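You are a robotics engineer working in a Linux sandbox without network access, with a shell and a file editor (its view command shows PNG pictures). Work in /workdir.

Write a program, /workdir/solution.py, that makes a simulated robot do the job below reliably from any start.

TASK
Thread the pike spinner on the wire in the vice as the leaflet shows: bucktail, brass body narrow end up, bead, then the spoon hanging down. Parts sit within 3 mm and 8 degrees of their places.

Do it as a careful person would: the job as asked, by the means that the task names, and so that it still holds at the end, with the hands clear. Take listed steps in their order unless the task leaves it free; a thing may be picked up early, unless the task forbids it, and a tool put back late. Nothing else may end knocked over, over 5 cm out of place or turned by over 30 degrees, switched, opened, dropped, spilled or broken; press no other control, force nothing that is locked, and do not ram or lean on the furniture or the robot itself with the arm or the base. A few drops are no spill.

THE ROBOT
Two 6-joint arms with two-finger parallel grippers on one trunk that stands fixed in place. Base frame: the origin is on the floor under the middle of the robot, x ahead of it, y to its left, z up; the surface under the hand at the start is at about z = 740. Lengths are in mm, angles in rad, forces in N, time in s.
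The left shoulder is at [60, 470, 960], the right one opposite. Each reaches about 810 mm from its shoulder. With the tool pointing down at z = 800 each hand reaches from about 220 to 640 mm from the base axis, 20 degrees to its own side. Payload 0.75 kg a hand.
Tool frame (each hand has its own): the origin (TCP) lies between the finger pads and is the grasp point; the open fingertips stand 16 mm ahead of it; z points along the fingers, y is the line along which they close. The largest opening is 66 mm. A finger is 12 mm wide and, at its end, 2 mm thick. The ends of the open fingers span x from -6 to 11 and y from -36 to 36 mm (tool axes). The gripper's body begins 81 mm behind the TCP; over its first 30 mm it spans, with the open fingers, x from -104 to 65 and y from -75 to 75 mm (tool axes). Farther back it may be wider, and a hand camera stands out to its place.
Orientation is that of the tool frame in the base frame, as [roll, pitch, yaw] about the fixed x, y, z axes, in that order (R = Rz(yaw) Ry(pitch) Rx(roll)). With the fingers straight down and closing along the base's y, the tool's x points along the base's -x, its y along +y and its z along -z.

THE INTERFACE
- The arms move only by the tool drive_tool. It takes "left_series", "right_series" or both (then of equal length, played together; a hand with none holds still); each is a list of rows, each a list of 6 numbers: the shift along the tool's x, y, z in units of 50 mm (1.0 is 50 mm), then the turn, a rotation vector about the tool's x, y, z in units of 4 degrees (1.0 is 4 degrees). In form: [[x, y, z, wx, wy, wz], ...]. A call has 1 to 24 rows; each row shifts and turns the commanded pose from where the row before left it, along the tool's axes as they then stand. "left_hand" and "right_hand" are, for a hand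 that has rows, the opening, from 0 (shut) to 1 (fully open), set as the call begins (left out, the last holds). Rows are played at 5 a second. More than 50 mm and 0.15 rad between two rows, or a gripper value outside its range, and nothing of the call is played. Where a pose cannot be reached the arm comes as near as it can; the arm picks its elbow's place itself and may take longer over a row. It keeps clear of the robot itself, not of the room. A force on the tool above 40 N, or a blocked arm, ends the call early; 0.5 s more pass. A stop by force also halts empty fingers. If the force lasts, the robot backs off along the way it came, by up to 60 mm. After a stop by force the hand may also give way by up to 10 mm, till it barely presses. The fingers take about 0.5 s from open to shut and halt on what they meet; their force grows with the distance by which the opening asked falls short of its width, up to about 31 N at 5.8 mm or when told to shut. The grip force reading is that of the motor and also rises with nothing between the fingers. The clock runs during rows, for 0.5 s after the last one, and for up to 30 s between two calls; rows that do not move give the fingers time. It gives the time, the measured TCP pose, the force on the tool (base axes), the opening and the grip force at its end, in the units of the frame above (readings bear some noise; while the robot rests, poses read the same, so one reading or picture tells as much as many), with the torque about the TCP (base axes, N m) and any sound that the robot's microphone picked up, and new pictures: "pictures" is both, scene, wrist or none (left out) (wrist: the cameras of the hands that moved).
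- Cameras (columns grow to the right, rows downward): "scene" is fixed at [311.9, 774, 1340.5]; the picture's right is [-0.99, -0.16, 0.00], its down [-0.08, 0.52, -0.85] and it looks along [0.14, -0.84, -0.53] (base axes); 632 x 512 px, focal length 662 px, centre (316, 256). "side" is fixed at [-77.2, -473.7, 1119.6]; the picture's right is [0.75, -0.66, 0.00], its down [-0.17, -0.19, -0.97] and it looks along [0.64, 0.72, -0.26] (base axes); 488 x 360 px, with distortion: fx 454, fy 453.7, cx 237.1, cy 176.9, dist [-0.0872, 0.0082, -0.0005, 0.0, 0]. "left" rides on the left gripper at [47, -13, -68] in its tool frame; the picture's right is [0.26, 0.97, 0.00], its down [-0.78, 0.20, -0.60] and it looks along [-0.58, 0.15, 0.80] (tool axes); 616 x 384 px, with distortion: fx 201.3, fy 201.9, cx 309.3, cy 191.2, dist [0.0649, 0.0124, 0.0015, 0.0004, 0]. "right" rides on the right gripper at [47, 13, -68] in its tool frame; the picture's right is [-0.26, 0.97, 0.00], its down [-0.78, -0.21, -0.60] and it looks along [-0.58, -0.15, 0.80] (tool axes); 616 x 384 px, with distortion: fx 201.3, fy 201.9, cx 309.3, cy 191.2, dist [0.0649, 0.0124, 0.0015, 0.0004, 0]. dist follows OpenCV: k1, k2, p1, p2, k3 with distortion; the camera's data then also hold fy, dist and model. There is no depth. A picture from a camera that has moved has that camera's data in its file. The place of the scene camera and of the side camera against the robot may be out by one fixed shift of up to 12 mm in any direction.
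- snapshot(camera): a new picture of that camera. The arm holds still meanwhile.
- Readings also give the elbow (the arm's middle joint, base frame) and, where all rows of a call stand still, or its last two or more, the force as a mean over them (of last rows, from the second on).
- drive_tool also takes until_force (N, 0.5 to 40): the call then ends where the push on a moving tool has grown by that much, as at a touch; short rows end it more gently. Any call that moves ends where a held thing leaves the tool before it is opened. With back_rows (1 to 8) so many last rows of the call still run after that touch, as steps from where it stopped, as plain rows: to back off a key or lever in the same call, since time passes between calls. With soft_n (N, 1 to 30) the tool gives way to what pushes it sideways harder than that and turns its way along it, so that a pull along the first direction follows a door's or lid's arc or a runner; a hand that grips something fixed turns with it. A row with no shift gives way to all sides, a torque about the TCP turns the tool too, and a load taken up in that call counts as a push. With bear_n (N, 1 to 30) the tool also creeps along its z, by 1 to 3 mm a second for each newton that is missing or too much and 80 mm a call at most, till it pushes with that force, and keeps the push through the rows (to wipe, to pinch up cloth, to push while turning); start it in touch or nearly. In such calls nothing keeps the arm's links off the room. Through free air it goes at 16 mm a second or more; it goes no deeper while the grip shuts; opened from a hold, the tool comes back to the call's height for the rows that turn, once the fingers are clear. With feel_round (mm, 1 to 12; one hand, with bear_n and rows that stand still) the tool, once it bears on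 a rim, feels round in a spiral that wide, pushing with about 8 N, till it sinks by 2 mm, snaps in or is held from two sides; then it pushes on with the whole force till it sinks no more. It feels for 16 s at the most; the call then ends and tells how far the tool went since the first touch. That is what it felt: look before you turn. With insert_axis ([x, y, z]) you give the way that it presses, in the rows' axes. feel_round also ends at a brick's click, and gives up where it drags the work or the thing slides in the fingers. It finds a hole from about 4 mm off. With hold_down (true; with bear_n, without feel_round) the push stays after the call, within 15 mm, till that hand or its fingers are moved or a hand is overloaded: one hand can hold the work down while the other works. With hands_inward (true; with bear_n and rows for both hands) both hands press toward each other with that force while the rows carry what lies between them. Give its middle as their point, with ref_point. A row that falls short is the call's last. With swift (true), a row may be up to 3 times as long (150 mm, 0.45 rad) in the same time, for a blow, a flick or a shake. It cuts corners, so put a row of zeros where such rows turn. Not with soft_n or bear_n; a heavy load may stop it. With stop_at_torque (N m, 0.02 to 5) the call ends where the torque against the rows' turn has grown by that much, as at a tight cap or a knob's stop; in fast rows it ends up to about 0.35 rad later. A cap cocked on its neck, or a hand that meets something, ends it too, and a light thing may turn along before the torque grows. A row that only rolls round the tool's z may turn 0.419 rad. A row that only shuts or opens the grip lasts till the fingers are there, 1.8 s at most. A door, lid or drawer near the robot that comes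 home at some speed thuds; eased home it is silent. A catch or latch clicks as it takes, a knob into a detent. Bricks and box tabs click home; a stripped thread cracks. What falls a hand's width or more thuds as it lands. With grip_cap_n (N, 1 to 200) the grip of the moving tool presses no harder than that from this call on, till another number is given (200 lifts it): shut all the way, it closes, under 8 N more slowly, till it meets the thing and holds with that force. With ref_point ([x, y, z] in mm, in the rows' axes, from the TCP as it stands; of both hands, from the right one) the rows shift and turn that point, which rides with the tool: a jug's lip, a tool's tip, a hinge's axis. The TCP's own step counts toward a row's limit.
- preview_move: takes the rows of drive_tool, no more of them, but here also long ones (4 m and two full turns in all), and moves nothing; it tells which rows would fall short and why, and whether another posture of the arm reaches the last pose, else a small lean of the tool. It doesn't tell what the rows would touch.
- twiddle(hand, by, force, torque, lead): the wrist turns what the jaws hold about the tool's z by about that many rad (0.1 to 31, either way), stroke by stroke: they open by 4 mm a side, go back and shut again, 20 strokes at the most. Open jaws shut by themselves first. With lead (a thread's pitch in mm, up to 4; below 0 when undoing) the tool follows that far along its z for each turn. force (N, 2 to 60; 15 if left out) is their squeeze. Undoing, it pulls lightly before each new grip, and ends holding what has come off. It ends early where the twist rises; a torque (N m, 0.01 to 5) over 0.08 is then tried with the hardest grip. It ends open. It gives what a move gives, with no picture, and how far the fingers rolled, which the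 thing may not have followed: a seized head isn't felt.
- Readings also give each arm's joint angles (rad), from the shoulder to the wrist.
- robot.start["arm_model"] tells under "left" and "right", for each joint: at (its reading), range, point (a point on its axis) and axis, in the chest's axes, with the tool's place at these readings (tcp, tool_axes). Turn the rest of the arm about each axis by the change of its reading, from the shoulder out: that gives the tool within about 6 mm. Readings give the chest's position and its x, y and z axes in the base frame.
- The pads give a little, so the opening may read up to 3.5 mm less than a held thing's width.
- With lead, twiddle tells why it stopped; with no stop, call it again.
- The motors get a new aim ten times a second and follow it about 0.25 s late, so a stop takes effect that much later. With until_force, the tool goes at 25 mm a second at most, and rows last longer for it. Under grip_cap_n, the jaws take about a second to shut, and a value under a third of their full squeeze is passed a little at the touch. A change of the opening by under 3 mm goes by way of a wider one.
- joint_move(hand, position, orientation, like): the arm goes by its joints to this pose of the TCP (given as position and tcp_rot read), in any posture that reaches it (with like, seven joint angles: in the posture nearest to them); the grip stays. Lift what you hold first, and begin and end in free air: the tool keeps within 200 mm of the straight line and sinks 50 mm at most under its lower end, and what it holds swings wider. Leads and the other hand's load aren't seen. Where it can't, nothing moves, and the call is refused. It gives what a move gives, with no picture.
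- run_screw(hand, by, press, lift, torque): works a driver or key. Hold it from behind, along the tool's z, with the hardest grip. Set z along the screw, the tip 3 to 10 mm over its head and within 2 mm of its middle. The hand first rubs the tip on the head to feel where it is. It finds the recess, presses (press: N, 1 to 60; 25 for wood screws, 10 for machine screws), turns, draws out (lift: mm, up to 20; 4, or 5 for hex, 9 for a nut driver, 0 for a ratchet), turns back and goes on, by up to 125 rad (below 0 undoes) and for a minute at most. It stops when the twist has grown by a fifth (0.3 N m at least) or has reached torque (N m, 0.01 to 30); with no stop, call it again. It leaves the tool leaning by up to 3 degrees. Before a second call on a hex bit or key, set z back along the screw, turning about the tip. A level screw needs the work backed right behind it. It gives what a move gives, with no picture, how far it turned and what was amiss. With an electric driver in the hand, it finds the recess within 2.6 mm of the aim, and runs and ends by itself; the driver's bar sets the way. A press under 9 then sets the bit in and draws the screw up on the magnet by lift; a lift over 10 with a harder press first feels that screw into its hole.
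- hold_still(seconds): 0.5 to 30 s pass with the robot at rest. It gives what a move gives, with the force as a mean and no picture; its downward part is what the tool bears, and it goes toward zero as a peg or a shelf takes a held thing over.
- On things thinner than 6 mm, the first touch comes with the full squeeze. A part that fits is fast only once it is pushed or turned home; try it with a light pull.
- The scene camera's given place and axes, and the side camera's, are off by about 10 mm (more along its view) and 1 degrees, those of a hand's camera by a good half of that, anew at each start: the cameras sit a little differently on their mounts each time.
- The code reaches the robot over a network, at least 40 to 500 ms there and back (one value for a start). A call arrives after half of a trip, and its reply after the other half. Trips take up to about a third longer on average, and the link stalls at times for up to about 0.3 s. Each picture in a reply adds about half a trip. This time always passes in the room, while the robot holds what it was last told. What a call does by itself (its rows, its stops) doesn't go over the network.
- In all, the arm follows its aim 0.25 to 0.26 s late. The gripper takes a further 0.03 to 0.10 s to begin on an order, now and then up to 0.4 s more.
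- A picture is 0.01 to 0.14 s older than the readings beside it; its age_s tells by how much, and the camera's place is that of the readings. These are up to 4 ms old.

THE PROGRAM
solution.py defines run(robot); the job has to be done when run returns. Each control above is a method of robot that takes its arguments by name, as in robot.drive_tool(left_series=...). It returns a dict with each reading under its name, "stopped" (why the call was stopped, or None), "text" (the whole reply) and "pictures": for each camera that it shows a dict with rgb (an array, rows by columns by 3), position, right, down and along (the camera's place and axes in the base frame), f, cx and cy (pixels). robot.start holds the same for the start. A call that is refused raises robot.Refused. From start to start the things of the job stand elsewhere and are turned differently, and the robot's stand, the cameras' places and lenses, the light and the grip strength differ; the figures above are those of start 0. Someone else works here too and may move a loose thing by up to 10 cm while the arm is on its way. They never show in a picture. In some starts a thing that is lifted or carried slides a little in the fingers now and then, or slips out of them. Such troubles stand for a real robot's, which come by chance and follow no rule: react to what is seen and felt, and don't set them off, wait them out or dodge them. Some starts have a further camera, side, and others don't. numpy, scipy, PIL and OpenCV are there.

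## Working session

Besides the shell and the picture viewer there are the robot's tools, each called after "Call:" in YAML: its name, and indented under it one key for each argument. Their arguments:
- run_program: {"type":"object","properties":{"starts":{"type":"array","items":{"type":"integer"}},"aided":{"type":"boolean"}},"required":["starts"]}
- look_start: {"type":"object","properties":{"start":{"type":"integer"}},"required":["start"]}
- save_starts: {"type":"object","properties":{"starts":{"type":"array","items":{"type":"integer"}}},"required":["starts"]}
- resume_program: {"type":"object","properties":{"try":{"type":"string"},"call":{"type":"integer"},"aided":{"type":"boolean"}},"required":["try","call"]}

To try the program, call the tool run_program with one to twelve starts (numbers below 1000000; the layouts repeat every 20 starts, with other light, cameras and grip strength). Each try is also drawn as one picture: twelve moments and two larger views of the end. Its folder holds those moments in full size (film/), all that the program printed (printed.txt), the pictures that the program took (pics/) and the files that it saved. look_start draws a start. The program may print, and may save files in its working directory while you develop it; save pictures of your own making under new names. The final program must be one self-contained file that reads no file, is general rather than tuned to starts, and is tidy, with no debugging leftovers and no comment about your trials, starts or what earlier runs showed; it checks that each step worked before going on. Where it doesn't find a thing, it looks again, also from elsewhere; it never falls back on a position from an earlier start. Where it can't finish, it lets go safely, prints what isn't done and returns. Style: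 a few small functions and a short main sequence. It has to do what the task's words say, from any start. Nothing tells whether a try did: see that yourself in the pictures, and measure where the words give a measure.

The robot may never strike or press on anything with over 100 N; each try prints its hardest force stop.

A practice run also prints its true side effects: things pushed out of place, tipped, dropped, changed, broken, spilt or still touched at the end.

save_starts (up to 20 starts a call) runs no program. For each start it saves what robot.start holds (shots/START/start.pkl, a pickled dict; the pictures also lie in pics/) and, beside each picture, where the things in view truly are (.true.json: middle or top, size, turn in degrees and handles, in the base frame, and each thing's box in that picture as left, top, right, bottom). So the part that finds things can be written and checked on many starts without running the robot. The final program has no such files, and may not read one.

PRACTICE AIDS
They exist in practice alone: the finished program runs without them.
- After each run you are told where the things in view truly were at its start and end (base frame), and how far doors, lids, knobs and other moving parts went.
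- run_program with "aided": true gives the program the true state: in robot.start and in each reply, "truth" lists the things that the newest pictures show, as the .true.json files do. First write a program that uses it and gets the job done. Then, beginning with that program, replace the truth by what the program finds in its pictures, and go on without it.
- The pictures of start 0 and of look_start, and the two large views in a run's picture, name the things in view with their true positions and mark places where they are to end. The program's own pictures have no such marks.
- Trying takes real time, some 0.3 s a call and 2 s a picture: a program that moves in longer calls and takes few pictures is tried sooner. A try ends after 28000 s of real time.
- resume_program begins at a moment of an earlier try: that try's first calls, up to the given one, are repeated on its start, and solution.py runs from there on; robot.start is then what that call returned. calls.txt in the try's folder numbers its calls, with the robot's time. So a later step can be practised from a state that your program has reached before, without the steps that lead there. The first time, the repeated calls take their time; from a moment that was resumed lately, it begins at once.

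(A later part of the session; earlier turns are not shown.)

```bash
cd /workdir; cat src/a_base.py src/b_view.py src/c_arm.py src/d_room.py
```

```text
"""Thread the pike spinner on the wire in the vice: bucktail, brass body, bead, spoon.

Both arms are first calibrated against the board. Each part is then found, picked up and led over the
wire's tip under the eyes of both hand cameras, and looked at on its seat before the next one follows.

Places are in mm in the board's frame: the origin lies under the vice, x points away from the robot
and z is the base frame's. Poses are 4 x 4 matrices; a part's z runs along its bore, towards its top.
"""
from contextlib import suppress
from copy import copy
from functools import cached_property
from itertools import islice, product, takewhile

import cv2
import numpy as np
from scipy.ndimage import gaussian_filter1d
from scipy.optimize import least_squares
from scipy.spatial import ConvexHull
from scipy.spatial.transform import Rotation

TABLE, BOARD, FOOT, WIRE_TOP = 740.0, 750.0, 762.0, 942.0
BOARD_HALF, FOOT_RADIUS = np.array([110.0, 210.0]), 45.0
LEAFLET_HALF, LEAFLET_LENGTH, LEAFLET_LEAN = 210.0, 303.0, np.radians(30)
POST, PINS = (-45, -150), [(20, 155), (-45, 95), (20, -100)]
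UP = np.array([0.0, 0.0, 1.0])
OPEN, FINGERTIP, PAD_MIDDLE = 66.0, 16.0, 3.2
TIPS = np.array([PAD_MIDDLE, 0, FINGERTIP])


class Trouble(Exception):
    """A step did not work."""


class Shifted(Trouble):
    """A step did not work, and the board may no longer be where it was measured."""


class Lost(Trouble):
    """A step cannot work, however often it is tried."""


# ---------------------------------------------------------------- geometry

def rot_y(angle):
    c, s = np.cos(angle), np.sin(angle)
    return np.array([[c, 0, s], [0, 1, 0], [-s, 0, c]])


def rot_z(angle):
    c, s = np.cos(angle), np.sin(angle)
    return np.array([[c, -s, 0], [s, c, 0], [0, 0, 1]])


def rot_about(degrees):
    """Rotation matrix of a rotation vector given in degrees."""
    return cv2.Rodrigues(np.radians(np.asarray(degrees, float)))[0]


def frame(place=(0, 0, 0), axes=np.eye(3)):
    pose = np.eye(4)
    pose[:3, :3], pose[:3, 3] = axes, place
    return pose


def inverse(pose):
    return frame(-pose[:3, 3] @ pose[:3, :3], pose[:3, :3].T)


def moved(pose, points):
    return np.asarray(points, float) @ pose[:3, :3].T + pose[:3, 3]


def nudged(pose, shift, turn=(0, 0, 0)):
    """The pose shifted and turned (degrees) about its own origin, along its parent's axes."""
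    return frame(pose[:3, 3] + shift, rot_about(turn) @ pose[:3, :3])


def pointing(heading, tilt, roll=0):
    """Tool axes for fingers that lean by tilt from straight down towards heading (all degrees)."""
    return rot_z(np.radians(heading)) @ rot_y(np.radians(180 - tilt)) @ rot_z(np.radians(roll))


def unit(vectors):
    return vectors / (np.linalg.norm(vectors, axis=-1, keepdims=True) + 1e-9)


def bearing(vector):
    return np.degrees(np.arctan2(vector[1], vector[0]))


def wrapped(degrees):
    return (degrees + 180) % 360 - 180


def along_sides(corners, step):
    """Points spread along a chain of corners, and the chain's direction at each."""
    points, ways = [], []
    for a, b in zip(np.array(corners[:-1], float), np.array(corners[1:], float)):
        count = max(2, int(np.linalg.norm(b - a) / step))
        points.append(a + (b - a) * np.linspace(0.06, 0.94, count)[:, None])
        ways.append(np.tile(unit(b - a), (count, 1)))
    return np.vstack(points), np.vstack(ways)


def plan_grid(xs, ys, z):
    return np.stack(np.broadcast_arrays(xs[:, None], ys, z), -1).astype(float)


def ground(points, margin=0):
    """Height of the highest of the vice's foot, the board and the table within the margin of the points."""
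    places = np.asarray(points)[..., :2]
    on_foot = np.linalg.norm(places, axis=-1) < FOOT_RADIUS + margin
    on_board = (np.abs(places) < BOARD_HALF + margin).all(-1)
    return np.select([on_foot, on_board], [FOOT, BOARD], TABLE)


# ---------------------------------------------------------------- pictures

class View:
    """A picture with its lens and its camera's pose."""

    def __init__(self, picture, arm=None):
        self.rgb = cv2.GaussianBlur(picture["rgb"].astype(np.float32), (0, 0), 0.6)
        self.focal = np.array([picture["f"], picture.get("fy", picture["f"])])
        self.centre = np.array([picture["cx"], picture["cy"]])
        self.dist = np.array(picture.get("dist", np.zeros(5)), float)
        self.pose = frame(picture["position"], np.transpose([picture[k] for k in ("right", "down", "along")]))
        self.fingers = []
        if arm:
            self.joints, self.pose = arm.joints, arm.tool() @ arm.mount
            self.fingers = finger_frames(inverse(arm.mount), arm.width)

    def project(self, points):
        """Pixels of points given in the camera's own frame."""
        x, y = np.moveaxis(points[..., :2] / np.maximum(points[..., 2:], 0.1), -1, 0)
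        r2 = x * x + y * y
        k1, k2, p1, p2 = self.dist[:4]
        gain = 1 + k1 * r2 + k2 * r2 * r2 + 2 * p1 * y + 2 * p2 * x
        return np.stack([x * gain + p2 * r2, y * gain + p1 * r2], -1) * self.focal + self.centre

    def pixels(self, points):
        return self.project(moved(inverse(self.pose), points))

    @cached_property
    def light(self):
        return self.rgb.max(2)

    @cached_property
    def warmth(self):
        """High on wood, low on the grey board and on paper, undefined on and next to black things."""
        red, blue = self.rgb[..., 0], self.rgb[..., 2]
        return np.where(cv2.erode(self.light, np.ones((3, 3))) > 35, 100 * (red - blue) / (red + blue + 10), np.nan)

    @cached_property
    def tone(self):
        """Colours on a scale that makes edges in light and in shade alike."""
        return 30 * np.log(self.rgb + 25)


def sample(image, pixels):
    """The image's values at the pixels; undefined outside it."""
    grid = np.clip(pixels, -9, 9999).reshape(-1, pixels.shape[-2], 2).astype(np.float32)
    values = cv2.remap(image, grid, None, cv2.INTER_LINEAR, borderValue=(np.nan,) * 4)
    return values.reshape(pixels.shape[:-1] + image.shape[2:])


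def steps_across(image, pixels, normals, reach):
    """Offsets along the normals and how steeply the image rises (or its colour changes) at each."""
    offsets = np.arange(-reach - 3, reach + 3.1, 0.5)
    profile = sample(image, pixels[:, None] + offsets[:, None] * normals[:, None])
    slope = 2 * gaussian_filter1d(profile, 1.4, axis=1, order=1, truncate=3)
    slope = np.linalg.norm(slope, axis=2) if slope.ndim == 3 else slope
    return offsets[5:-5], np.nan_to_num(slope[:, 5:-5])


def nearest_edges(image, pixels, normals, reach):
    """The clearest edge within reach along each normal, nearer ones preferred, and its strength."""
    offsets, slope = steps_across(image, pixels, normals, reach)
    inner = slope[:, 1:-1]
    peaks = inner * ((inner >= slope[:, :-2]) & (inner > slope[:, 2:]))
    best = (peaks * (1 - 0.6 * (offsets[1:-1] / (reach + 1)) ** 2)).argmax(1)
    rows = np.arange(len(pixels))
    before, top, after = (slope[rows, best + k] for k in range(3))
    offset = offsets[best + 1] + 0.25 * np.clip((before - after) / (before - 2 * top + after - 1e-6), -2, 2)
    return pixels + offset[:, None] * normals, peaks[rows, best]


def drawn_lines(points, ways):
    """An outline of fixed lines; the image rises towards the right of their direction in the picture."""
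    def outline(view, pose):
        way = unit(view.project(moved(pose, points + ways)) - view.project(moved(pose, points)))
        return points, np.c_[-way[:, 1], way[:, 0]]
    return outline


def fit_edges(views, image, outline, placed, spread, reaches, least):
    """Fit a shape to the edges in the views.

    placed(x, view) is the shape's pose in the camera's frame for the unknowns x, which are expected within
    spread of zero. outline(view, pose) gives points on the shape's outline and their normals in the picture.
    Returns x and the share of the outline that lies on an edge; a view that shows little of it counts for little.
    """
    x = np.zeros(len(spread))
    for reach in reaches:
        sights = []
        for view in views:
            pose = placed(x, view)
            points, normals = outline(view, pose)
            if len(points):
                found, strength = nearest_edges(getattr(view, image), view.project(moved(pose, points)), normals, reach)
                clear = strength > least
                sights.append((view, points[clear], found[clear], normals[clear], len(points)))

        def misses(guess):
            return [((view.project(moved(placed(guess, view), points)) - found) * normals).sum(1)
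                    for view, points, found, normals, _ in sights]

        def costs(guess):
            scale = max(0.5, reach / 5)
            off = np.concatenate(misses(guess) + [[]]) / scale
            return np.r_[np.sign(off) * np.sqrt(np.log1p(off * off)), guess / spread]

        x = least_squares(costs, x, x_scale=spread, max_nfev=10, ftol=1e-3).x
    counts = np.array([sight[-1] for sight in sights])
    shares, weights = [(np.abs(off) < 1).sum() for off in misses(x)] / counts, np.minimum(counts, 25)
    return x, shares @ weights / max(weights.sum(), 1)


# ---------------------------------------------------------------- the arms

UPPER_ARM, FOREARM, HAND, ELBOW_BEND = 305.9, 300.0, 199.8, 0.1974
LOWEST = np.array([-2.9, -1.7, 0.2, -1.7, -1.75, -2.98])
HIGHEST = np.array([2.9, 1.2, 2.95, 1.7, 2.1, 2.98])
SLACK = np.array([0, 0.025, 0.1, 0.3, 0.04, 0.04])
NEGLIGIBLE = np.array([0.5, 0.5, 1, 6, 6, 6]) * 1e-3
STILL = [0.0] * 6


class Arm:
    """One arm: its kinematics, the errors of its readings and a drive that makes up for its soft joints."""

    def __init__(self, robot, side, board):
        self.robot, self.side = robot, side
        self.sign = 1 if side == "right" else -1
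        self.shoulder = np.array(robot.start["chest position"]) + [60, -470 * self.sign, 0]
        axes = [[-0.256 * self.sign, 0.9666, 0],
                [-0.777, -0.2055 * self.sign, -0.5955],
                [-0.576, -0.1525 * self.sign, 0.803]]
        self.mount = frame([47.5, 12.8 * self.sign, -68.2], Rotation.from_matrix(np.transpose(axes)).as_matrix())
        self.base, self.offsets, self.flange = inverse(board), np.zeros(6), frame()
        self.held = None
        self.read(robot.start)
        self.aim = self.command(self.joints)

    def chain(self, q):
        """Elbow, wrist and tool pose in the base frame for the joint angles q."""
        waist = rot_z(self.sign * q[0])
        forearm = waist @ rot_y(q[1] + q[2])
        hand = forearm @ rot_z(self.sign * q[3]) @ rot_y(q[4]) @ rot_z(self.sign * q[5])
        elbow = self.shoulder + UPPER_ARM * waist @ rot_y(q[1] + ELBOW_BEND)[:, 2]
        wrist = elbow + FOREARM * forearm[:, 2]
        return elbow, wrist, frame(wrist + HAND * hand[:, 2], hand)

    def unchain(self, pose):
        """Both sets of joint angles for a tool pose in the base frame; none where it is too far."""
        wrist = pose[:3, 3] - HAND * pose[:3, 2] - self.shoulder
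        span = np.linalg.norm(wrist)
        if not 100 < span < UPPER_ARM + FOREARM - 0.5:
            return []
        lean, heading = np.arccos(wrist[2] / span), np.arctan2(wrist[1], wrist[0])
        upper = lean - np.arccos((span ** 2 + UPPER_ARM ** 2 - FOREARM ** 2) / (2 * span * UPPER_ARM)) - ELBOW_BEND
        fore = lean + np.arccos((span ** 2 - UPPER_ARM ** 2 + FOREARM ** 2) / (2 * span * FOREARM))
        m = (rot_z(heading) @ rot_y(fore)).T @ pose[:3, :3]
        return [np.array([self.sign * heading, upper, fore - upper, self.sign * np.arctan2(k * m[1, 2], k * m[0, 2]),
                          k * np.arccos(np.clip(m[2, 2], -1, 1)), self.sign * np.arctan2(k * m[2, 1], -k * m[2, 0])])
                for k in (1, -1)]

    def tool(self, q=None):
        """Where the tool truly is when the joints read q (or as they read now)."""
        return self.base @ self.chain((self.joints if q is None else q) + self.offsets)[2] @ self.flange

    def solve(self, pose, near=None, bend=0.25):
        """Joint readings that put the tool truly at the pose with the wrist bent, or None."""
        options = [q - self.offsets for q in self.unchain(inverse(self.base) @ pose @ inverse(self.flange))]
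        if options:
            q = min(options, key=lambda q: abs(q[3]) if near is None else np.abs(q - near).sum())
            slack = 0 if near is None else SLACK
            if (q > LOWEST - slack).all() and (q < HIGHEST + slack).all() and abs(q[4]) > bend:
                return q
        return None

    def nearest(self, pose, near):
        """Joint readings close to near that bring the tool to the pose, if need be at a slight slant."""
        def costs(q):
            miss = inverse(pose) @ self.tool(q)
            return np.r_[miss[:3, 3], 40 * Rotation.from_matrix(miss[:3, :3]).as_rotvec(), 3 * (q - near)]

        q = self.solve(pose, near, bend=0.08)
        if q is not None and np.abs(q - near).max() < 0.8:
            return q
        low, high = LOWEST - SLACK, HIGHEST + SLACK
        best = least_squares(costs, np.clip(near, low, high), bounds=(low, high))
        if np.linalg.norm(best.fun) > 12:
            raise Trouble(f"the {self.side} hand cannot get there")
        return best.x

    def command(self, q, way=0):
        """The command that brings the joints to q against the arm's weight and, turning that way, their friction."""
        elbow, wrist, tool = self.chain(q)
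        outward = rot_z(self.sign * q[0])[:, 0]
        upper, fore, hand = np.array([elbow - self.shoulder, wrist - elbow, HAND * tool[:3, 2]]) @ outward
        reach = (upper + fore + hand - 450) / 100
        sag = [0, 1.9 + 0.0445 * upper + 0.035 * fore + 0.019 * hand, 0.036 * fore + 0.014 * hand, 0, 0.012 * hand, 0]
        return q + (way * np.array([5, 12.4 + 1.5 * reach, 7.4 + 0.7 * reach, 2.5, 2, 3]) - sag) / 1000

    def read(self, reply):
        self.width, self.force = reply[self.side + "_grip_width"], reply[self.side + "_ft_force"]
        self.joints = np.delete(reply[self.side + "_joint angles"], 2)
        axes = Rotation.from_euler("xyz", reply[self.side + "_tcp_rot"]).as_matrix()
        finer = min(self.unchain(frame(reply[self.side + "_position"], axes)) or [self.joints],
                    key=lambda q: np.abs(q - self.joints).sum())
        if np.abs(finer - self.joints).max() < 0.02:
            self.joints = finer
        if reply.get("stopped"):
            self.aim = self.joints
        return reply

    def play(self, rows, **options):
        return self.read(self.robot.drive_tool(**{self.side + "_series": rows}, **options))

    def rows_to(self, aim, pace):
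        """Rows that carry the command straight to the joint angles aim, by at most pace mm each."""
        def steps(count):
            poses = [self.chain(q)[2] for q in np.linspace(self.aim, aim, count + 1)]
            moves = [inverse(a) @ b for a, b in zip(poses, poses[1:])]
            return np.array([np.r_[move[:3, 3], Rotation.from_matrix(move[:3, :3]).as_rotvec()] for move in moves])

        sizes = np.linalg.norm(steps(12).reshape(-1, 2, 3), axis=2) / [pace, 0.135]
        rows = steps(int(max(12 * sizes.max(), np.abs(aim - self.aim).max() / 0.15)) + 1)
        self.aim = aim
        return (rows / np.repeat([50, np.radians(4)], 3)).tolist()

    def run_rows(self, rows):
        for first in range(0, len(rows), 24):
            reason = self.play(rows[first:first + 24]).get("stopped")
            if reason:
                raise Trouble(f"the {self.side} hand stopped: {reason}")

    def swing(self, stops, pace):
        """A free move through the given joint angles; the joint move at its end makes the command known exactly."""
        self.run_rows([row for q in stops for row in self.rows_to(self.command(q), pace) + [STILL]])
        pose = self.chain(self.aim)[2]
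        turn = Rotation.from_matrix(pose[:3, :3]).as_euler("xyz")
        with suppress(self.robot.Refused):
            self.read(self.robot.joint_move(hand=self.side, position=pose[:3, 3].tolist(), orientation=turn.tolist(),
                                            like=np.insert(self.aim, 2, 0).tolist()))

    def go(self, pose, within=1.0, tries=1, pace=10):
        """Straight moves to a pose nearby, each first taking up the joints' slack; returns how far it is still."""
        goal = self.nearest(pose, self.joints)
        for _ in range(tries):
            way = np.sign(goal - self.joints) * (np.abs(goal - self.joints) > NEGLIGIBLE)
            rows = self.rows_to(self.command(self.joints, way), 30) + self.rows_to(self.command(goal, way), pace)
            self.run_rows(rows + [STILL])
            short = pose[:3, 3] - self.tool()[:3, 3]
            if np.linalg.norm(short) < within:
                break
        return short

    def grip(self, width, **options):
        self.play([STILL] * 5, **{self.side + "_hand": min(width / OPEN, 1)}, **options)

    def look(self):
        return View(self.play([STILL], pictures="wrist")["pictures"][self.side], self)


# ---------------------------------------------------------------- keeping clear

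BOX_POINTS = np.array(list(product(np.linspace(-1, 1, 4), (-1, 1), (-1, 1))))


def finger_extent(back):
    """Least x, greatest x and thickness of a finger, so far back from its tip."""
    return -1.9 - 0.356 * back, 8.3 + 0.185 * back, 1.5 + 0.474 * back


def hand_boxes(sign, width, stroke):
    """Middles and half sizes of boxes that enclose a hand whose fingers close by stroke, in its tool frame."""
    boxes = [[(32, 12.8 * sign - 18, -115), (63, 12.8 * sign + 18, -58)], [(-35, -75, -150), (35, 75, -81)],
             [(-104, -35, -160), (-35, 35, -81)], [(-45, -45, -230), (45, 45, -150)]]
    slices = (0, 1, 4, 8, 13, 19, 28, 40, 56, 76, 97)
    for (front, back), side in product(zip(slices, slices[1:]), (-1, 1)):
        low, high, thick = finger_extent(min(back, 70))
        boxes.append([(low, side * (width - stroke) / 2, FINGERTIP - back),
                      (high, side * (width / 2 + thick), FINGERTIP - front)])
    boxes = np.array(boxes)
    return boxes.mean(1), np.abs(boxes[:, 1] - boxes[:, 0]) / 2


def apart(balls, others):
    """The least gap between two sets of balls."""
    return (np.linalg.norm(balls[:, None, :3] - others[:, :3], axis=2) - balls[:, 3:] - others[:, 3]).min()


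def column(x, y, low, high, radius, step=8):
    return [(x, y, z, radius) for z in np.linspace(low, high, int((high - low) / step) + 2)]


POST_AND_PINS = column(*POST, BOARD, 814, 8) + [(x, y, BOARD + z, 2.5) for x, y in PINS for z in (3, 7)]
VICE = column(0, 0, 770, 776, 10) + column(0, 0, 788, 792, 17) + [
    (r * np.cos(a), r * np.sin(a), FOOT - 6, 6) for r in (22, 39) for a in np.linspace(0, 2 * np.pi, r * 2 // 3)]
STACK = column(0, 0, 795, 850, 15) + column(0, 0, 860, 900, 11) + column(0, 0, 905, WIRE_TOP, 4)


class Room:
    """What is known of the things on the table, and how far an arm stays from them."""

    def __init__(self, robot):
        board = find_board([View(robot.start["pictures"][camera]) for camera in ("scene", "left", "right")])
        self.arms = [Arm(robot, side, board) for side in ("left", "right")]
        self.leaflet = frame([BOARD_HALF[0] + 15, 0, TABLE])
        self.loose, self.balks = {}, []

    def other(self, arm):
        return self.arms[arm is self.arms[0]]

    def balked(self, tool):
        """How often a grasp from about this tool pose has failed."""
        return sum(np.abs((tool - balk) * [40, 40, 40, 1]).max() < 15 for balk in self.balks)

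    def behind_leaflet(self, points):
        """How deep the points lie in the leaflet's wedge; negative outside."""
        x, y, z = np.moveaxis(moved(inverse(self.leaflet), points), -1, 0)
        return np.minimum(np.minimum(x * np.cos(LEAFLET_LEAN) - z * np.sin(LEAFLET_LEAN), LEAFLET_HALF - np.abs(y)),
                          LEAFLET_LENGTH * np.cos(LEAFLET_LEAN) - z)

    def obstacles(self, arm, but, alone):
        """Balls (x, y, z, radius) that enclose everything in the arm's way."""
        balls = [POST_AND_PINS, VICE] + [STACK] * ("stack" not in but)
        balls += [part.balls() for name, part in self.loose.items() if name not in but]
        if not alone:
            other = self.other(arm)
            hand = [(0, 0, 0), (0, 0, -45), (0, 35, -105), (0, -35, -105), (-65, 0, -115), (40, 0, -85), (0, 0, -180)]
            radii = [12 + 0.4 * other.width, 35 + 0.3 * other.width, 50, 50, 50, 35, 55]
            balls += [np.c_[moved(other.tool(), hand), radii], self.links(other, other.joints)]
        return np.vstack(balls)

    @staticmethod
    def links(arm, q):
        elbow, wrist, _ = arm.chain(q + arm.offsets)
        return np.c_[moved(arm.base, np.linspace(elbow, wrist, 6)), np.full(6, 45)]

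    def gauge(self, arm, width, but=(), load=None, alone=False, stroke=0):
        """A function that tells the arm's least distance from all things for given joint angles."""
        middles, halves = hand_boxes(arm.sign, width, stroke)
        if load is not None:
            middles, halves = np.r_[middles, load[:, :3]], np.r_[halves, np.tile(load[:, 3:], 3)]
        hull = (middles[:, None] + BOX_POINTS * halves[:, None]).reshape(-1, 3)
        balls = self.obstacles(arm, but, alone)

        def clearance(q):
            tool, links = arm.tool(q), self.links(arm, q)
            points = moved(tool, hull)
            outside = np.maximum(np.abs(moved(inverse(tool), balls[:, :3])[:, None] - middles) - halves, 0)
            return min((points[:, 2] - ground(points, 1.5)).min(), -self.behind_leaflet(points).max() - 4,
                       (np.sqrt((outside ** 2).sum(2).min(1)) - balls[:, 3]).min(), apart(links, balls),
                       -self.behind_leaflet(links[:, :3]).max() - 45, links[:, 2].min() - BOARD - 45,
                       moved(inverse(arm.base), points)[:, 0].min() - 170)
        return clearance


def detours(start, goal):
    """Ever wider ways round from start to goal, as joint angles to pass."""
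    random = np.random.default_rng(0)
    for scatter in np.linspace(0.05, 0.6, 300):
        lift = np.array([0, -1, 0, 0, 0, 0]) * scatter * random.uniform(0.3, 1.5)
        shares = (random.uniform(0, 1, 1), (0, 1))[random.integers(2)]
        yield [np.clip(start + share * (goal - start) + lift + random.normal(0, scatter / 2, 6), LOWEST, HIGHEST)
               for share in shares]


def short_ways(arm, goal):
    """Ways that first rise to the goal's height and then cross over to it."""
    here, there = arm.tool(), arm.tool(goal)
    for back, share, rise in product((0, 40, 80), (0.6, 0.9, 1.2), (5, 25)):
        shift = (share * (here - there)[:3, 3] - back * there[:3, 2]) * [1, 1, 0] + rise * UP
        q = arm.solve(nudged(there, shift), goal, bend=0)
        if q is not None:
            yield [q]


def route(start, goal, ways, clearance, margin):
    """Joint angles to pass on the first of the ways from start to goal that keeps the margin, or else a part of it."""
    ends = [(q, clearance(q) - 2) for q in (start, goal)]

    def free(a, b, least):
        way = np.linspace(a, b, int(np.abs((b - a) * [2, 2, 1.5, 0.7, 0.7, 0.4]).sum() / 0.05) + 2)
        return all(clearance(q) > min([least] + [near + 40 * np.abs(q - end).max() for end, near in ends])
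                   for q in way[np.argsort(np.abs(np.linspace(-1, 1, len(way))))])

    for share, vias in product((1, 0.65, 0.35), ways):
        if all(free(a, b, share * margin) for a, b in zip([start] + vias, vias + [goal])):
            return vias + [goal]
    raise Trouble("there is no free way")


def travel(room, arm, goal, margin=25):
    """Take the arm to the joint angles goal, round everything; a part is carried slowly and the short way."""
    if goal is None:
        raise Trouble(f"the {arm.side} hand cannot get there")
    load = Part(arm.held.name, arm.held.hold).balls() if arm.held else None
    ways = [[], *(short_ways(arm, goal) if arm.held else ()), *detours(arm.joints, goal)]
    arm.swing(route(arm.joints, goal, ways, room.gauge(arm, arm.width, load=load), margin), 20 if arm.held else 42)


def park(room, arm):
    """Take the arm up and to its own side."""
    goal = np.array([0.15, -0.25, 1.75, 0, 1.3, 0])
    if np.abs(arm.joints - goal).max() > 0.1:
        travel(room, arm, goal)


def heading_of(arm, point):
    """The direction in which the arm faces the point, in degrees."""
    return bearing(point - moved(arm.base, arm.shoulder))


def viewpoint(room, arm, target, distance, heading, tilt, margin):
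    """Joint angles from which the hand's camera sees the target from about this side, or None."""
    clearance = room.gauge(arm, OPEN)
    changes = product((0, 15, -15, 30, -30, 50, -50), (0, -10, 10, -20, 20, 35), (0, 30, -30, 60, -60), (0, 20, 45))
    for turn, lean, roll, back in sorted(changes, key=lambda c: np.abs(c) @ [1, 1.2, 0.4, 1]):
        sight = pointing(heading + turn, tilt + lean, roll)
        axes = sight @ rot_y(np.radians(15))
        q = arm.solve(frame(target - (distance + back) * sight[:, 2] - axes @ arm.mount[:3, 3], axes), bend=0.15)
        if q is not None and clearance(q) > margin:
            return q
    return None
```

```bash
cd /workdir; cat src/h_plan.py src/i_pick.py src/m_main.py
```

```text
# ---------------------------------------------------------------- choosing a grasp

ORDER = ["bucktail", "body", "bead", "spoon"]
HALF_LENGTH = {"bucktail": 20, "body": 14, "bead": 7, "spoon": 7}
SEAT = {"bucktail": 832, "body": 866, "bead": 887, "spoon": 901}
ARRIVAL = {"bucktail": 25, "body": 25, "bead": 25, "spoon": 58}
BACK, SHOVE = frame([0, 0, -32]), 28
# Places on the board where a part can be set down, the handiest first.
SPOTS = sorted(product((-72, -30, 15), (-165, -120, -75, 75, 120, 165)),
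               key=lambda spot: spot[0] + abs(abs(spot[1]) - 115))
# Where a part can be pinched: the point on it, its width there, whether across or along the bore, and a cost.
PINCHES = {
    "bucktail": [((0, 0, -7), 22, 0, 0), ((0, 0, 0), 21, 0, 1)],
    "body": [((0, 0, -4), 14.8, 0, 0)],
    "bead": [((0, 0, 0), 15.4, 0, 0)],
    "spoon": [((0, 0, 1.5), 9.2, 0, 0)],
}
CARRYING_PINCHES = {
    "bucktail": [((0, 0, 0), 40, 90, 1)],
    "body": [((0, 0, 0), 28, 90, 1), ((0, 0, 6), 14, 0, 1.5)],
    "bead": [((0, 0, 0), 14, 90, 0.5)],
}


class Grasp:
    """A way to take a part: hold is the part's pose in the tool's frame, opening the fingers' gap on the way in."""

    def __init__(self, part, arm, hold, point, width, opening, cost):
        self.name, self.rest, self.arm = part.name, part.pose, arm
        self.hold, self.point, self.width, self.opening, self.cost = hold, point, width, opening, cost
        self.heading = self.arrival = None

    def tool_for(self, pose):
        return pose @ inverse(self.hold)

    def straddles(self):
        """Whether the point to be pinched lies between the pads."""
        x, y, z = moved(self.hold, self.point)
        return abs(x - PAD_MIDDLE) < 4.5 and abs(y) < 4.5 and z < FINGERTIP - 1.2

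    def holds(self):
        """Whether the fingers stand as far apart as the part would keep them."""
        return abs(self.arm.width - self.width + 1.5) < 3.5


def pinches_blade(hold):
    """Whether fingers shut on the spoon's sleeve would come down on its blade."""
    blade = PIECES["spoon"][1]
    x, y, z = moved(hold, np.r_[blade, (blade[7:] + blade[:-7]) / 2]).T
    low, high, _ = finger_extent(FINGERTIP - z)
    under_pad = (z < FINGERTIP + 1) & (x > low - 0.5) & (x < high + 0.5)
    return (under_pad & (np.abs(y) > 4.6 + 0.096 * (FINGERTIP - z))).any()


def walk(arm, poses, last=None):
    """Joint angles for poses that are passed one after the other, as far as that goes without a turn of the wrist."""
    for pose in poses:
        q = arm.solve(pose, last)
        if q is None or (last is not None and np.abs(q - last).max() > 0.6):
            return
        yield (last := q)


def follow(arm, poses):
    """Joint angles for all the poses, or None."""
    path = np.array(list(walk(arm, poses)))
    return path if len(path) == len(poses) else None


def strain(path):
    """How near a path comes to a straight wrist, a straight elbow or the end of a joint's range."""
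    to_spare = np.minimum(path - LOWEST, HIGHEST - path)[:, [1, 3, 4, 5]].min()
    return (3 * max(0, 0.55 - np.abs(path[:, 4]).min()) + np.interp(path[:, 2].min(), (0.2, 0.5, 0.65), (2.7, 0.3, 0))
            + np.interp(to_spare, (-0.3, 0.06, 0.25), (6.5, 0.4, 0)))


def way_in(tool):
    """Tool poses for a grasp: at the part, lifted off it, and drawn back from it."""
    return [tool, nudged(tool, 14 * UP), tool @ BACK]


def deepest_grasp(arm, part, point, axes, width, gauges):
    """The grasp with these tool axes (in the part's frame) that reaches farthest past the point, or None.

    Where there is no room otherwise, the pads take the point off their middle.
    """
    rising = part.pose[2, :3] @ axes
    for aside, depth, gap in product((0, 2.5, -2.5), (8, 6, 5, 4, 3, 2.2), gauges):
        off_middle = aside or -0.45 * (8 - depth) * rising[0]
        hold = inverse(frame(point - axes @ [PAD_MIDDLE + off_middle, 0, FINGERTIP - depth], axes))
        path = follow(arm, way_in(part.pose @ inverse(hold)))
        leeway = -np.inf if path is None else gauges[gap](path[2])
        if leeway < -5:
            return None
        if leeway > 6 and gauges[gap](path[0]) > 0.4 and not (part.name == "spoon" and pinches_blade(hold)):
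            cost = 0.3 * max(0, 6 - depth) + 0.3 * abs(aside) + 0.05 * (16 - gap) + 0.05 * max(0, 20 - leeway)
            return Grasp(part, arm, hold, point, width, width + gap, cost + strain(path) + 2 * abs(rising[1]))
    return None


def grasps(room, part, pinches, tilts):
    """All feasible grasps of the part as it lies, the best first."""
    found = []
    for arm, (point, width, roll, extra) in product(room.arms, pinches):
        gauges = {gap: room.gauge(arm, width + gap, but=[part.name], alone=True, stroke=gap) for gap in (16, 9)}
        for tilt, spin in product(tilts, bearing(part.pose[2]) + np.arange(0, 360, 9)):
            axes = pointing(spin, tilt, roll)
            rising = part.pose[2, :3] @ axes
            if rising[2] < -0.45 and abs(rising[1]) < 0.4:
                grasp = deepest_grasp(arm, part, point, axes, width, gauges)
                if grasp:
                    grasp.cost += extra + 2 * room.balked(grasp.tool_for(part.pose))
                    found.append(grasp)
    return sorted(found, key=lambda grasp: grasp.cost)


def on_wire(height, turn=0):
    """The pose of a part on the wire's line, with its origin at that height and turned by so many degrees."""
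    return frame(height * UP, rot_z(np.radians(turn)))


def spin_for(hold, heading):
    """The turn of a held part on the wire at which the hand comes from that heading."""
    return heading - bearing(inverse(hold)[:3, 2])


def best_heading(room, name, arm, hold):
    """For the best way to thread a part so held: the cost, the hand's heading and the joint angles above the wire."""
    clearance = room.gauge(arm, 36, but=["stack", name], alone=True)
    facing, options = heading_of(arm, UP), []
    for heading in facing + np.arange(-70, 71, 10):
        tools = [on_wire(z, spin_for(hold, heading)) @ inverse(hold)
                 for z in np.linspace(WIRE_TOP + HALF_LENGTH[name] + ARRIVAL[name], SEAT[name] - 3, 4)]
        path = follow(arm, tools + [tools[-1] @ BACK])
        if path is not None and clearance(path[3]) > 5 and clearance(path[0]) > 20:
            crowding = max(0, (heading - facing) * arm.sign * -1) / 50
            cost = strain(path) + np.ptp(path[:4, 3]) + abs(heading - facing) / 100 + crowding
            options.append((cost, heading, path[0]))
    return min(options, default=None)


def threading_grasp(room, part, favoured=None):
    """The best grasp that lets the same hand thread the part, or None."""
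    options, headings = [], {}
    for grasp in grasps(room, part, PINCHES[part.name], range(34, 113, 6)):
        up = grasp.hold[:3, 2]
        key = (grasp.arm.side, round(up[2], 2))
        if key not in headings:
            headings[key] = best_heading(room, part.name, grasp.arm, grasp.hold)
        if headings[key]:
            cost, grasp.heading, grasp.arrival = headings[key]
            grasp.cost += cost + 2 * max(0, -up[2] - 0.65) + 2 * max(0, up[2])
            grasp.cost -= 0.7 * (grasp.arm is favoured)
            options.append(grasp)
    return min(options, key=lambda grasp: grasp.cost, default=None)


def resting_places(room, grasp):
    """Poses on free spots in which the hand can leave the part as it lay (on its side, if it stood upside down)."""
    clearance = room.gauge(grasp.arm, grasp.width + 9, but=[grasp.name], alone=True)
    others, hinge = room.obstacles(grasp.arm, [grasp.name], True), grasp.tool_for(grasp.rest)[:3, 1]
    for spot in SPOTS:
        options = []
        for tip, turn in product((0,) if grasp.rest[2, 2] > -0.7 else (90, -90), np.radians(range(0, 360, 20))):
            axes = rot_z(turn) @ rot_about(tip * hinge) @ grasp.rest[:3, :3]
            points = np.vstack(PIECES[grasp.name]) @ axes.T
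            pose = frame([*(spot - points.mean(0)[:2]), BOARD - points[:, 2].min()], axes)
            path = follow(grasp.arm, way_in(grasp.tool_for(pose)))
            free = apart(Part(grasp.name, pose).balls(), others) > 14
            if free and path is not None and clearance(path[0]) > -1 and clearance(path[2]) > 6:
                options.append((strain(path), pose))
        yield from sorted(options, key=lambda option: option[0])[:1 if stands(grasp.rest) else None]


def relay(room, part):
    """A grasp, and a pose to carry the part to, from which it is best taken for threading; None if there is none."""
    carrying = grasps(room, part, PINCHES[part.name] + CARRYING_PINCHES.get(part.name, []), range(-180, 180, 12))
    options = []
    for grasp in carrying[:12:3] + carrying[12::len(carrying) // 12 + 1]:
        for cost, pose in islice(resting_places(room, grasp), 24):
            onward = threading_grasp(room, Part(part.name, pose))
            if onward:
                options.append((grasp.cost + cost + onward.cost, grasp, pose))
                if cost + onward.cost < 1.2:
                    break
        if options:
            return min(options, key=lambda option: option[0])[1:]
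    return None


def shoves(room, part):
    """Ways to push the part towards open ground: cost, arm, the fingers' gap, direction and the tool's poses."""
    balls = part.balls()
    middle, others = balls[:, :3].mean(0), room.obstacles(None, [part.name], True)
    for heading in range(0, 360, 20):
        way, side, _ = rot_z(np.radians(heading)).T
        gaps = [apart(balls + np.r_[way * along, 0], others) for along in np.linspace(0, SHOVE, 8)]
        start, end = middle + way * (((balls[:, :3] - middle) @ way - balls[:, 3]).min() - 9), middle + SHOVE * way
        uphill = ground([start, end]).max() > ground(middle)
        if min(gaps[1:]) < min(gaps[0] - 3, 2) or uphill or room.behind_leaflet(end) > -25:
            continue
        cost = np.linalg.norm(end[:2] - SPOTS, axis=1).min() / 50 - min(gaps[-1], 25) / 10
        for arm, turn, tilt, roll in product(room.arms, (0, 60, -60, 120, -120), (-20, 0, 20, 40), (0, 180)):
            gap = 0 if turn else 0.35 * np.ptp(balls[:, :3] @ side)
            axes = pointing(heading + turn, tilt, roll)
            first = frame([*start[:2], ground(middle) + 4 + abs(tilt) / 11] - axes @ TIPS, axes)
            tools = [nudged(first, ahead * way + up * UP)
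                     for ahead, up in ((0, 35), (0, 0), (SHOVE + 4, 0), (SHOVE - 4, 35))]
            path, clearance = follow(arm, tools), room.gauge(arm, gap, but=[part.name], alone=True)
            if path is not None and min(map(clearance, [path[0], *np.linspace(path[1], path[2], 6), path[3]])) > 2.5:
                price = cost + strain(path) + abs(tilt - 20) / 60 - gap / 8
                yield price, arm, gap, way, [nudged(tool, -3 * UP) for tool in tools]


# ---------------------------------------------------------------- looking for a part

def survey(room, views, names, least=0.5):
    """Note where the named parts are, from pictures of the whole table."""
    for name in names:
        pose, fit = locate(room, name, views)
        if fit > least:
            room.loose[name] = Part(name, pose)


def only(room, arm):
    """Clear the table for this arm and open its fingers."""
    park(room, room.other(arm))
    if arm.width < OPEN - 3:
        arm.grip(OPEN)


def look_from(room, arm, target, sides, distance=140):
    """Pictures of the target from about these headings and tilts, as far as the hand gets there."""
    views = []
    for heading, tilt in sides:
        q = viewpoint(room, arm, target, distance, heading, tilt, 15)
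        if q is not None:
            travel(room, arm, q, 20)
            views.append(arm.look())
    return views


def bore_scores(view, centre, axes):
    """For each direction, how clearly the view shows the bead's bore along it; negative where it fails to."""
    centre = refine(silhouette("bead"), [view], frame(centre), [1, 1, 1, 0.1, 0.1, 0.1], 0.01)[0][:3, 3]
    eye, side = unit(view.pose[:3, 3] - centre), across(view, centre)
    angles, facing = np.linspace(0, 2 * np.pi, 12, endpoint=False), axes @ eye
    mouths = centre + 6.3 * (np.sign(facing)[:, None] * axes)[:, None]
    rings = mouths + 2.6 * (np.outer(np.cos(angles), side) + np.outer(np.sin(angles), np.cross(eye, side)))
    red = np.log(view.rgb[..., 0] + 10)
    darkness = np.quantile(sample(red, view.pixels(rings)), 0.25, axis=1) - sample(red, view.pixels(mouths))[:, 0]
    return (np.clip(np.nan_to_num(darkness), 0, 1) - 0.2) * ramp(np.abs(facing), 0.4, 0.7)


def find_bore(room, arm, centre, views):
    """The bead's pose, from these pictures and from more along the likeliest line of its bore."""
    axes = np.array([pointing(heading, 180 - tilt)[:, 2] for tilt in range(0, 91, 3)
                     for heading in np.linspace(0, 360, int(120 * np.sin(np.radians(tilt))) + 1, endpoint=False)])
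    axes *= np.where(axes @ [-1, 0, 1] < 0, -1, 1)[:, None]
    scores, tried = sum(bore_scores(view, centre, axes) for view in views), 0
    for _ in range(5):
        axis = axes[(scores - tried).argmax()]
        if scores.max() > 0.75:
            break
        tried = tried + 0.3 * (np.abs(axes @ axis) > 0.9)
        for view in look_from(room, arm, centre, [(bearing(-axis) + turn, 55) for turn in (-20, 20)]):
            scores = scores + bore_scores(view, centre, axes)
    axis = axes[scores.argmax()]
    return frame(centre, np.eye(3) if axis[2] > 0.96 else rot_z(np.radians(bearing(axis))) @ rot_y(np.arccos(axis[2])))


def inspect(room, part, least):
    """Look at the part from nearby and correct its pose; returns the arm that did, or None if the part is not there."""
    plan, target = threading_grasp(room, part), moved(part.pose, [4, 0, -10] if part.name == "spoon" else [0, 0, 0])
    first = plan.arm if plan else room.arms[int(target[1] < room.arms[0].base[1, 3])]
    for arm in (first, room.other(first)):
        only(room, arm)
        facing = heading_of(arm, target)
        views = look_from(room, arm, target, [(facing - 40, 38), (facing + 40, 38), (facing, 12)])
        if views:
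            pose, fit = match(part.name, views, part.pose[:3, 3])
            if fit < 0.75:
                pose, fit = max((pose, fit), locate(room, part.name, views), key=lambda found: found[1])
            if fit < least:
                return None
            part.pose = find_bore(room, arm, pose[:3, 3], views) if part.name == "bead" else pose
            return arm
    return None


def find(room, name):
    """The part as it lies now and the arm that saw it; where it is gone, the table is searched for it."""
    for ahead, outward, least in ((0, 0, 0.6), (-70, 130, 0.55), (90, 100, 0.5), (0, 0, 0.5), (0, None, 0.45)):
        arm = name in room.loose and inspect(room, room.loose[name], least)
        if arm:
            return room.loose[name], arm
        room.loose.pop(name, None)
        if outward is not None:
            views = []
            for arm in room.arms:
                only(room, arm)
                views += overview(room, arm, ahead, outward)
            survey(room, views, ORDER[ORDER.index(name):], least - 0.1)
    raise Lost(f"the {name} is not to be found")


# ---------------------------------------------------------------- picking up and setting down

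def recheck(arm, part, reach):
    """Correct the part's pose by a picture from where the hand is; it has to be there still."""
    view, outline = arm.look(), silhouette(part.name)
    shifts = sideways(view, part.pose[:3, 3], reach)
    scores = outline_scores(outline, [view], part.pose, shifts) - 0.01 * np.linalg.norm(shifts, axis=1)
    shift = shifts[scores.argmax()]
    turn = 0.1 if stands(part.pose) or part.name == "bead" else 2
    pose, fit = refine(outline, [view], nudged(part.pose, shift), [0.3, 0.3, 0.3, turn, turn, turn], 0.01, (3, 2))
    if fit < 0.4:
        raise Trouble(f"the {part.name} is not where it was")
    part.pose = pose


def hold_board(room, arm, near):
    """Press the board down with the shut fingers, as close to the point as the hand gets."""
    clearance = room.gauge(arm, 0)
    spots = plan_grid(np.linspace(-90, 90, 7), np.linspace(-190, 190, 13), BOARD).reshape(-1, 3)
    spots = sorted(spots, key=lambda spot: np.linalg.norm(spot - near))
    for spot, tilt, turn, roll in product(spots, (0, 20, 40), (0, 30, -30, 60), (0, 90, -90, 180)):
        axes = pointing(heading_of(arm, spot) + turn * arm.sign, tilt, roll)
        tool = frame(spot - axes @ TIPS, axes)
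        path = follow(arm, [nudged(tool, up * UP) for up in (45, 20, -25)])
        if path is not None and clearance(path[0]) > 20 and clearance(path[1]) > 14:
            arm.grip(0)
            travel(room, arm, path[0], 15)
            for depth in range(-4, 25, 4):
                arm.go(nudged(tool, -depth * UP), pace=4)
                if arm.force[2] > 22:
                    break
            return
    raise Trouble(f"the {arm.side} hand cannot hold the board down")


def pull_free(room, arm):
    """Draw a part off a pin on which it sticks, while the other hand holds the board down; tells whether it came."""
    helper, tool = room.other(arm), arm.tool()
    arm.go(tool)
    hold_board(room, helper, tool[:3, 3])
    for up in range(12, 41, 4):
        short = arm.go(nudged(tool, up * UP), pace=3)[2]
        if short < 4 or up - short > 8:
            break
    if short > 4:
        arm.go(tool)
    helper.go(nudged(helper.tool(), 45 * UP))
    return short < 4


def close_on(room, part, grasp):
    """Bring the fingers round the part and shut them; grasp.hold then tells how it sits in the hand."""
    arm = grasp.arm
    only(room, arm)
    travel(room, arm, follow(arm, way_in(grasp.tool_for(part.pose)))[2], 15)
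    recheck(arm, part, 6)
    arm.grip(grasp.opening)
    arm.go(way_in(grasp.tool_for(part.pose))[2])
    arm.go(grasp.tool_for(part.pose) @ frame([0, 0, -8]), within=1.5, tries=2)
    recheck(arm, part, 1.5)
    short = arm.go(grasp.tool_for(part.pose), within=1, tries=4, pace=4)
    grasp.hold = inverse(arm.tool()) @ part.pose
    if np.linalg.norm(short) > 4.5 or not grasp.straddles():
        raise Trouble(f"the fingers do not get round the {part.name}")
    arm.grip(grasp.width + 4)
    arm.grip(0)
    if not grasp.holds():
        raise Trouble(f"the {part.name} is not between the fingers")


def pick(room, part, grasp):
    """Take the part and lift it; if it stands on a pin or does not come, the board is held down for that."""
    room.balks.append(grasp.tool_for(part.pose))
    close_on(room, part, grasp)
    arm, tool = grasp.arm, grasp.arm.tool()
    on_pin = stands(part.pose) and np.linalg.norm(part.pose[:2, 3] - PINS, axis=1).min() < 7
    stuck = (on_pin and len(room.balks) < 2) or arm.go(nudged(tool, 14 * UP))[2] > 7
    if stuck and not pull_free(room, arm):
        raise Shifted(f"the {part.name} does not come off the board")
    arm.held = grasp
    del room.loose[part.name]
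    room.balks.clear()
    arm.go(nudged(tool @ BACK, 14 * UP))
    if stuck:
        raise Shifted(f"the {part.name} stuck on a pin of the board")


def let_go(arm):
    """Open the fingers a little and draw them back."""
    tool, width, arm.held = arm.tool(), arm.width, None
    arm.grip(width + 4.5)
    arm.grip(width + 11)
    arm.go(tool @ BACK)


def set_down(room, grasp, pose):
    """Leave the held part on the board in that pose."""
    arm = grasp.arm
    travel(room, arm, arm.solve(nudged(grasp.tool_for(pose), 35 * UP), bend=0.05), 15)
    arm.go(nudged(grasp.tool_for(pose), 6 * UP))
    arm.go(nudged(grasp.tool_for(pose), -2.5 * UP), pace=2)
    room.loose[grasp.name] = Part(grasp.name, pose)
    let_go(arm)


def shove(room, part, arm, gap, way, tools):
    """Push a part that cannot be taken as it lies a little way, with the fingers' edges."""
    only(room, arm)
    arm.grip(gap)
    travel(room, arm, arm.solve(tools[0]), 15)
    for tool in tools[1:]:
        arm.go(tool, within=1.5, tries=2, pace=5)
    part.pose = nudged(part.pose, 0.8 * SHOVE * way)
    room.balks.clear()


# ---------------------------------------------------------------- the job

def put_back(room, grasp):
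    """Leave the held part on the first free spot of the board that the hand gets to, or where it came from."""
    lift_off(grasp)
    for _, pose in [*islice(resting_places(room, grasp), 6), (0, grasp.rest)]:
        with suppress(Trouble):
            set_down(room, grasp, pose)
        if not (grasp.arm.held and grasp.holds()):
            return


def recover(room):
    """Set down what a hand still holds and take both hands clear."""
    for arm in sorted(room.arms, key=lambda arm: bool(arm.held)):
        with suppress(Trouble):
            if arm.held and arm.held.holds():
                put_back(room, arm.held)
            elif room.gauge(arm, arm.width)(arm.joints) < 15:
                let_go(arm)
        arm.held = None
        park(room, arm)


def unthread_body(room):
    """Take a body that sits upside down off the wire, and lay it on the board."""
    print("Trying again: the body sits upside down.")
    grasp = unthreading_grasp(room)
    if not pinch_on_wire(room, grasp):
        raise Trouble("the body is not between the fingers")
    grasp.arm.held, grasp.rest = grasp, frame([*SPOTS[0], BOARD + HALF_LENGTH["body"]], grasp.rest[:3, :3])
    room.balks.clear()
    recover(room)


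def attempt(room, name, patience):
    """Thread the part or, if it lies awkwardly, bring it to where it can be taken for that."""
    part, arm = find(room, name)
    grasp = threading_grasp(room, part, arm)
    detour = (grasp is None or grasp.cost > patience) and relay(room, part)
    awkward = len(room.balks) > 2 or not (grasp or detour)
    push = awkward and min(shoves(room, part), key=lambda option: option[0], default=None)
    if push:
        shove(room, part, *push[1:])
    elif detour:
        pick(room, part, detour[0])
        set_down(room, *detour)
    elif grasp:
        pick(room, part, grasp)
        thread(room, grasp)
        if name == "spoon":
            swivel(grasp, turns_for(room, grasp, spin_for(grasp.hold, grasp.heading), grasp.arm.joints))
        let_go(grasp.arm)
    else:
        raise Trouble(f"the {name} lies where no hand can take it")


def put_on(room, name):
    """Get the part onto its seat on the wire, the right way up; returns its pose there."""
    pose = None
    for patience in np.arange(2.5, 8.5, 0.5):
        try:
            if pose is None:
                attempt(room, name, patience)
            else:
                unthread_body(room)
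        except Lost:
            raise
        except Trouble as trouble:
            print(f"Trying again: {trouble}.")
            recover(room)
            if isinstance(trouble, Shifted):
                survey(room, calibrate(room), ORDER[ORDER.index(name):])
        pose = None if name in room.loose else on_seat(room, name)
        if pose is not None and pose[2, 2] > 0:
            return pose
    raise Lost(f"the {name} did not go on the wire")


def set_blade(room, pose):
    """Turn the threaded spoon till its blade hangs on the side that the leaflet shows."""
    for _ in range(8):
        if pose is None:
            raise Lost("the spoon is not to be seen on its seat")
        room.loose["spoon"], yaw = Part("spoon", pose), bearing(pose[:3, 0])
        if abs(wrapped(yaw - BLADE_WAY)) < 4:
            return
        try:
            turn_spoon(room, yaw)
        except Trouble as trouble:
            print(f"Trying again: {trouble}.")
            recover(room)
        pose = on_seat(room, "spoon")
    raise Lost("the spoon does not stay turned as it should")


def run(robot):
    room, steps = Room(robot), [f"threading the {name}" for name in ORDER] + ["turning the blade to the right"]
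    try:
        survey(room, calibrate(room), ORDER)
        for name in ORDER:
            pose = put_on(room, name)
            steps.pop(0)
        set_blade(room, pose)
        print("The spinner is threaded.")
    except (Trouble, robot.Refused) as trouble:
        print(f"Not done: {', '.join(steps)}; {trouble}.")
    with suppress(Trouble, robot.Refused):
        recover(room)
```

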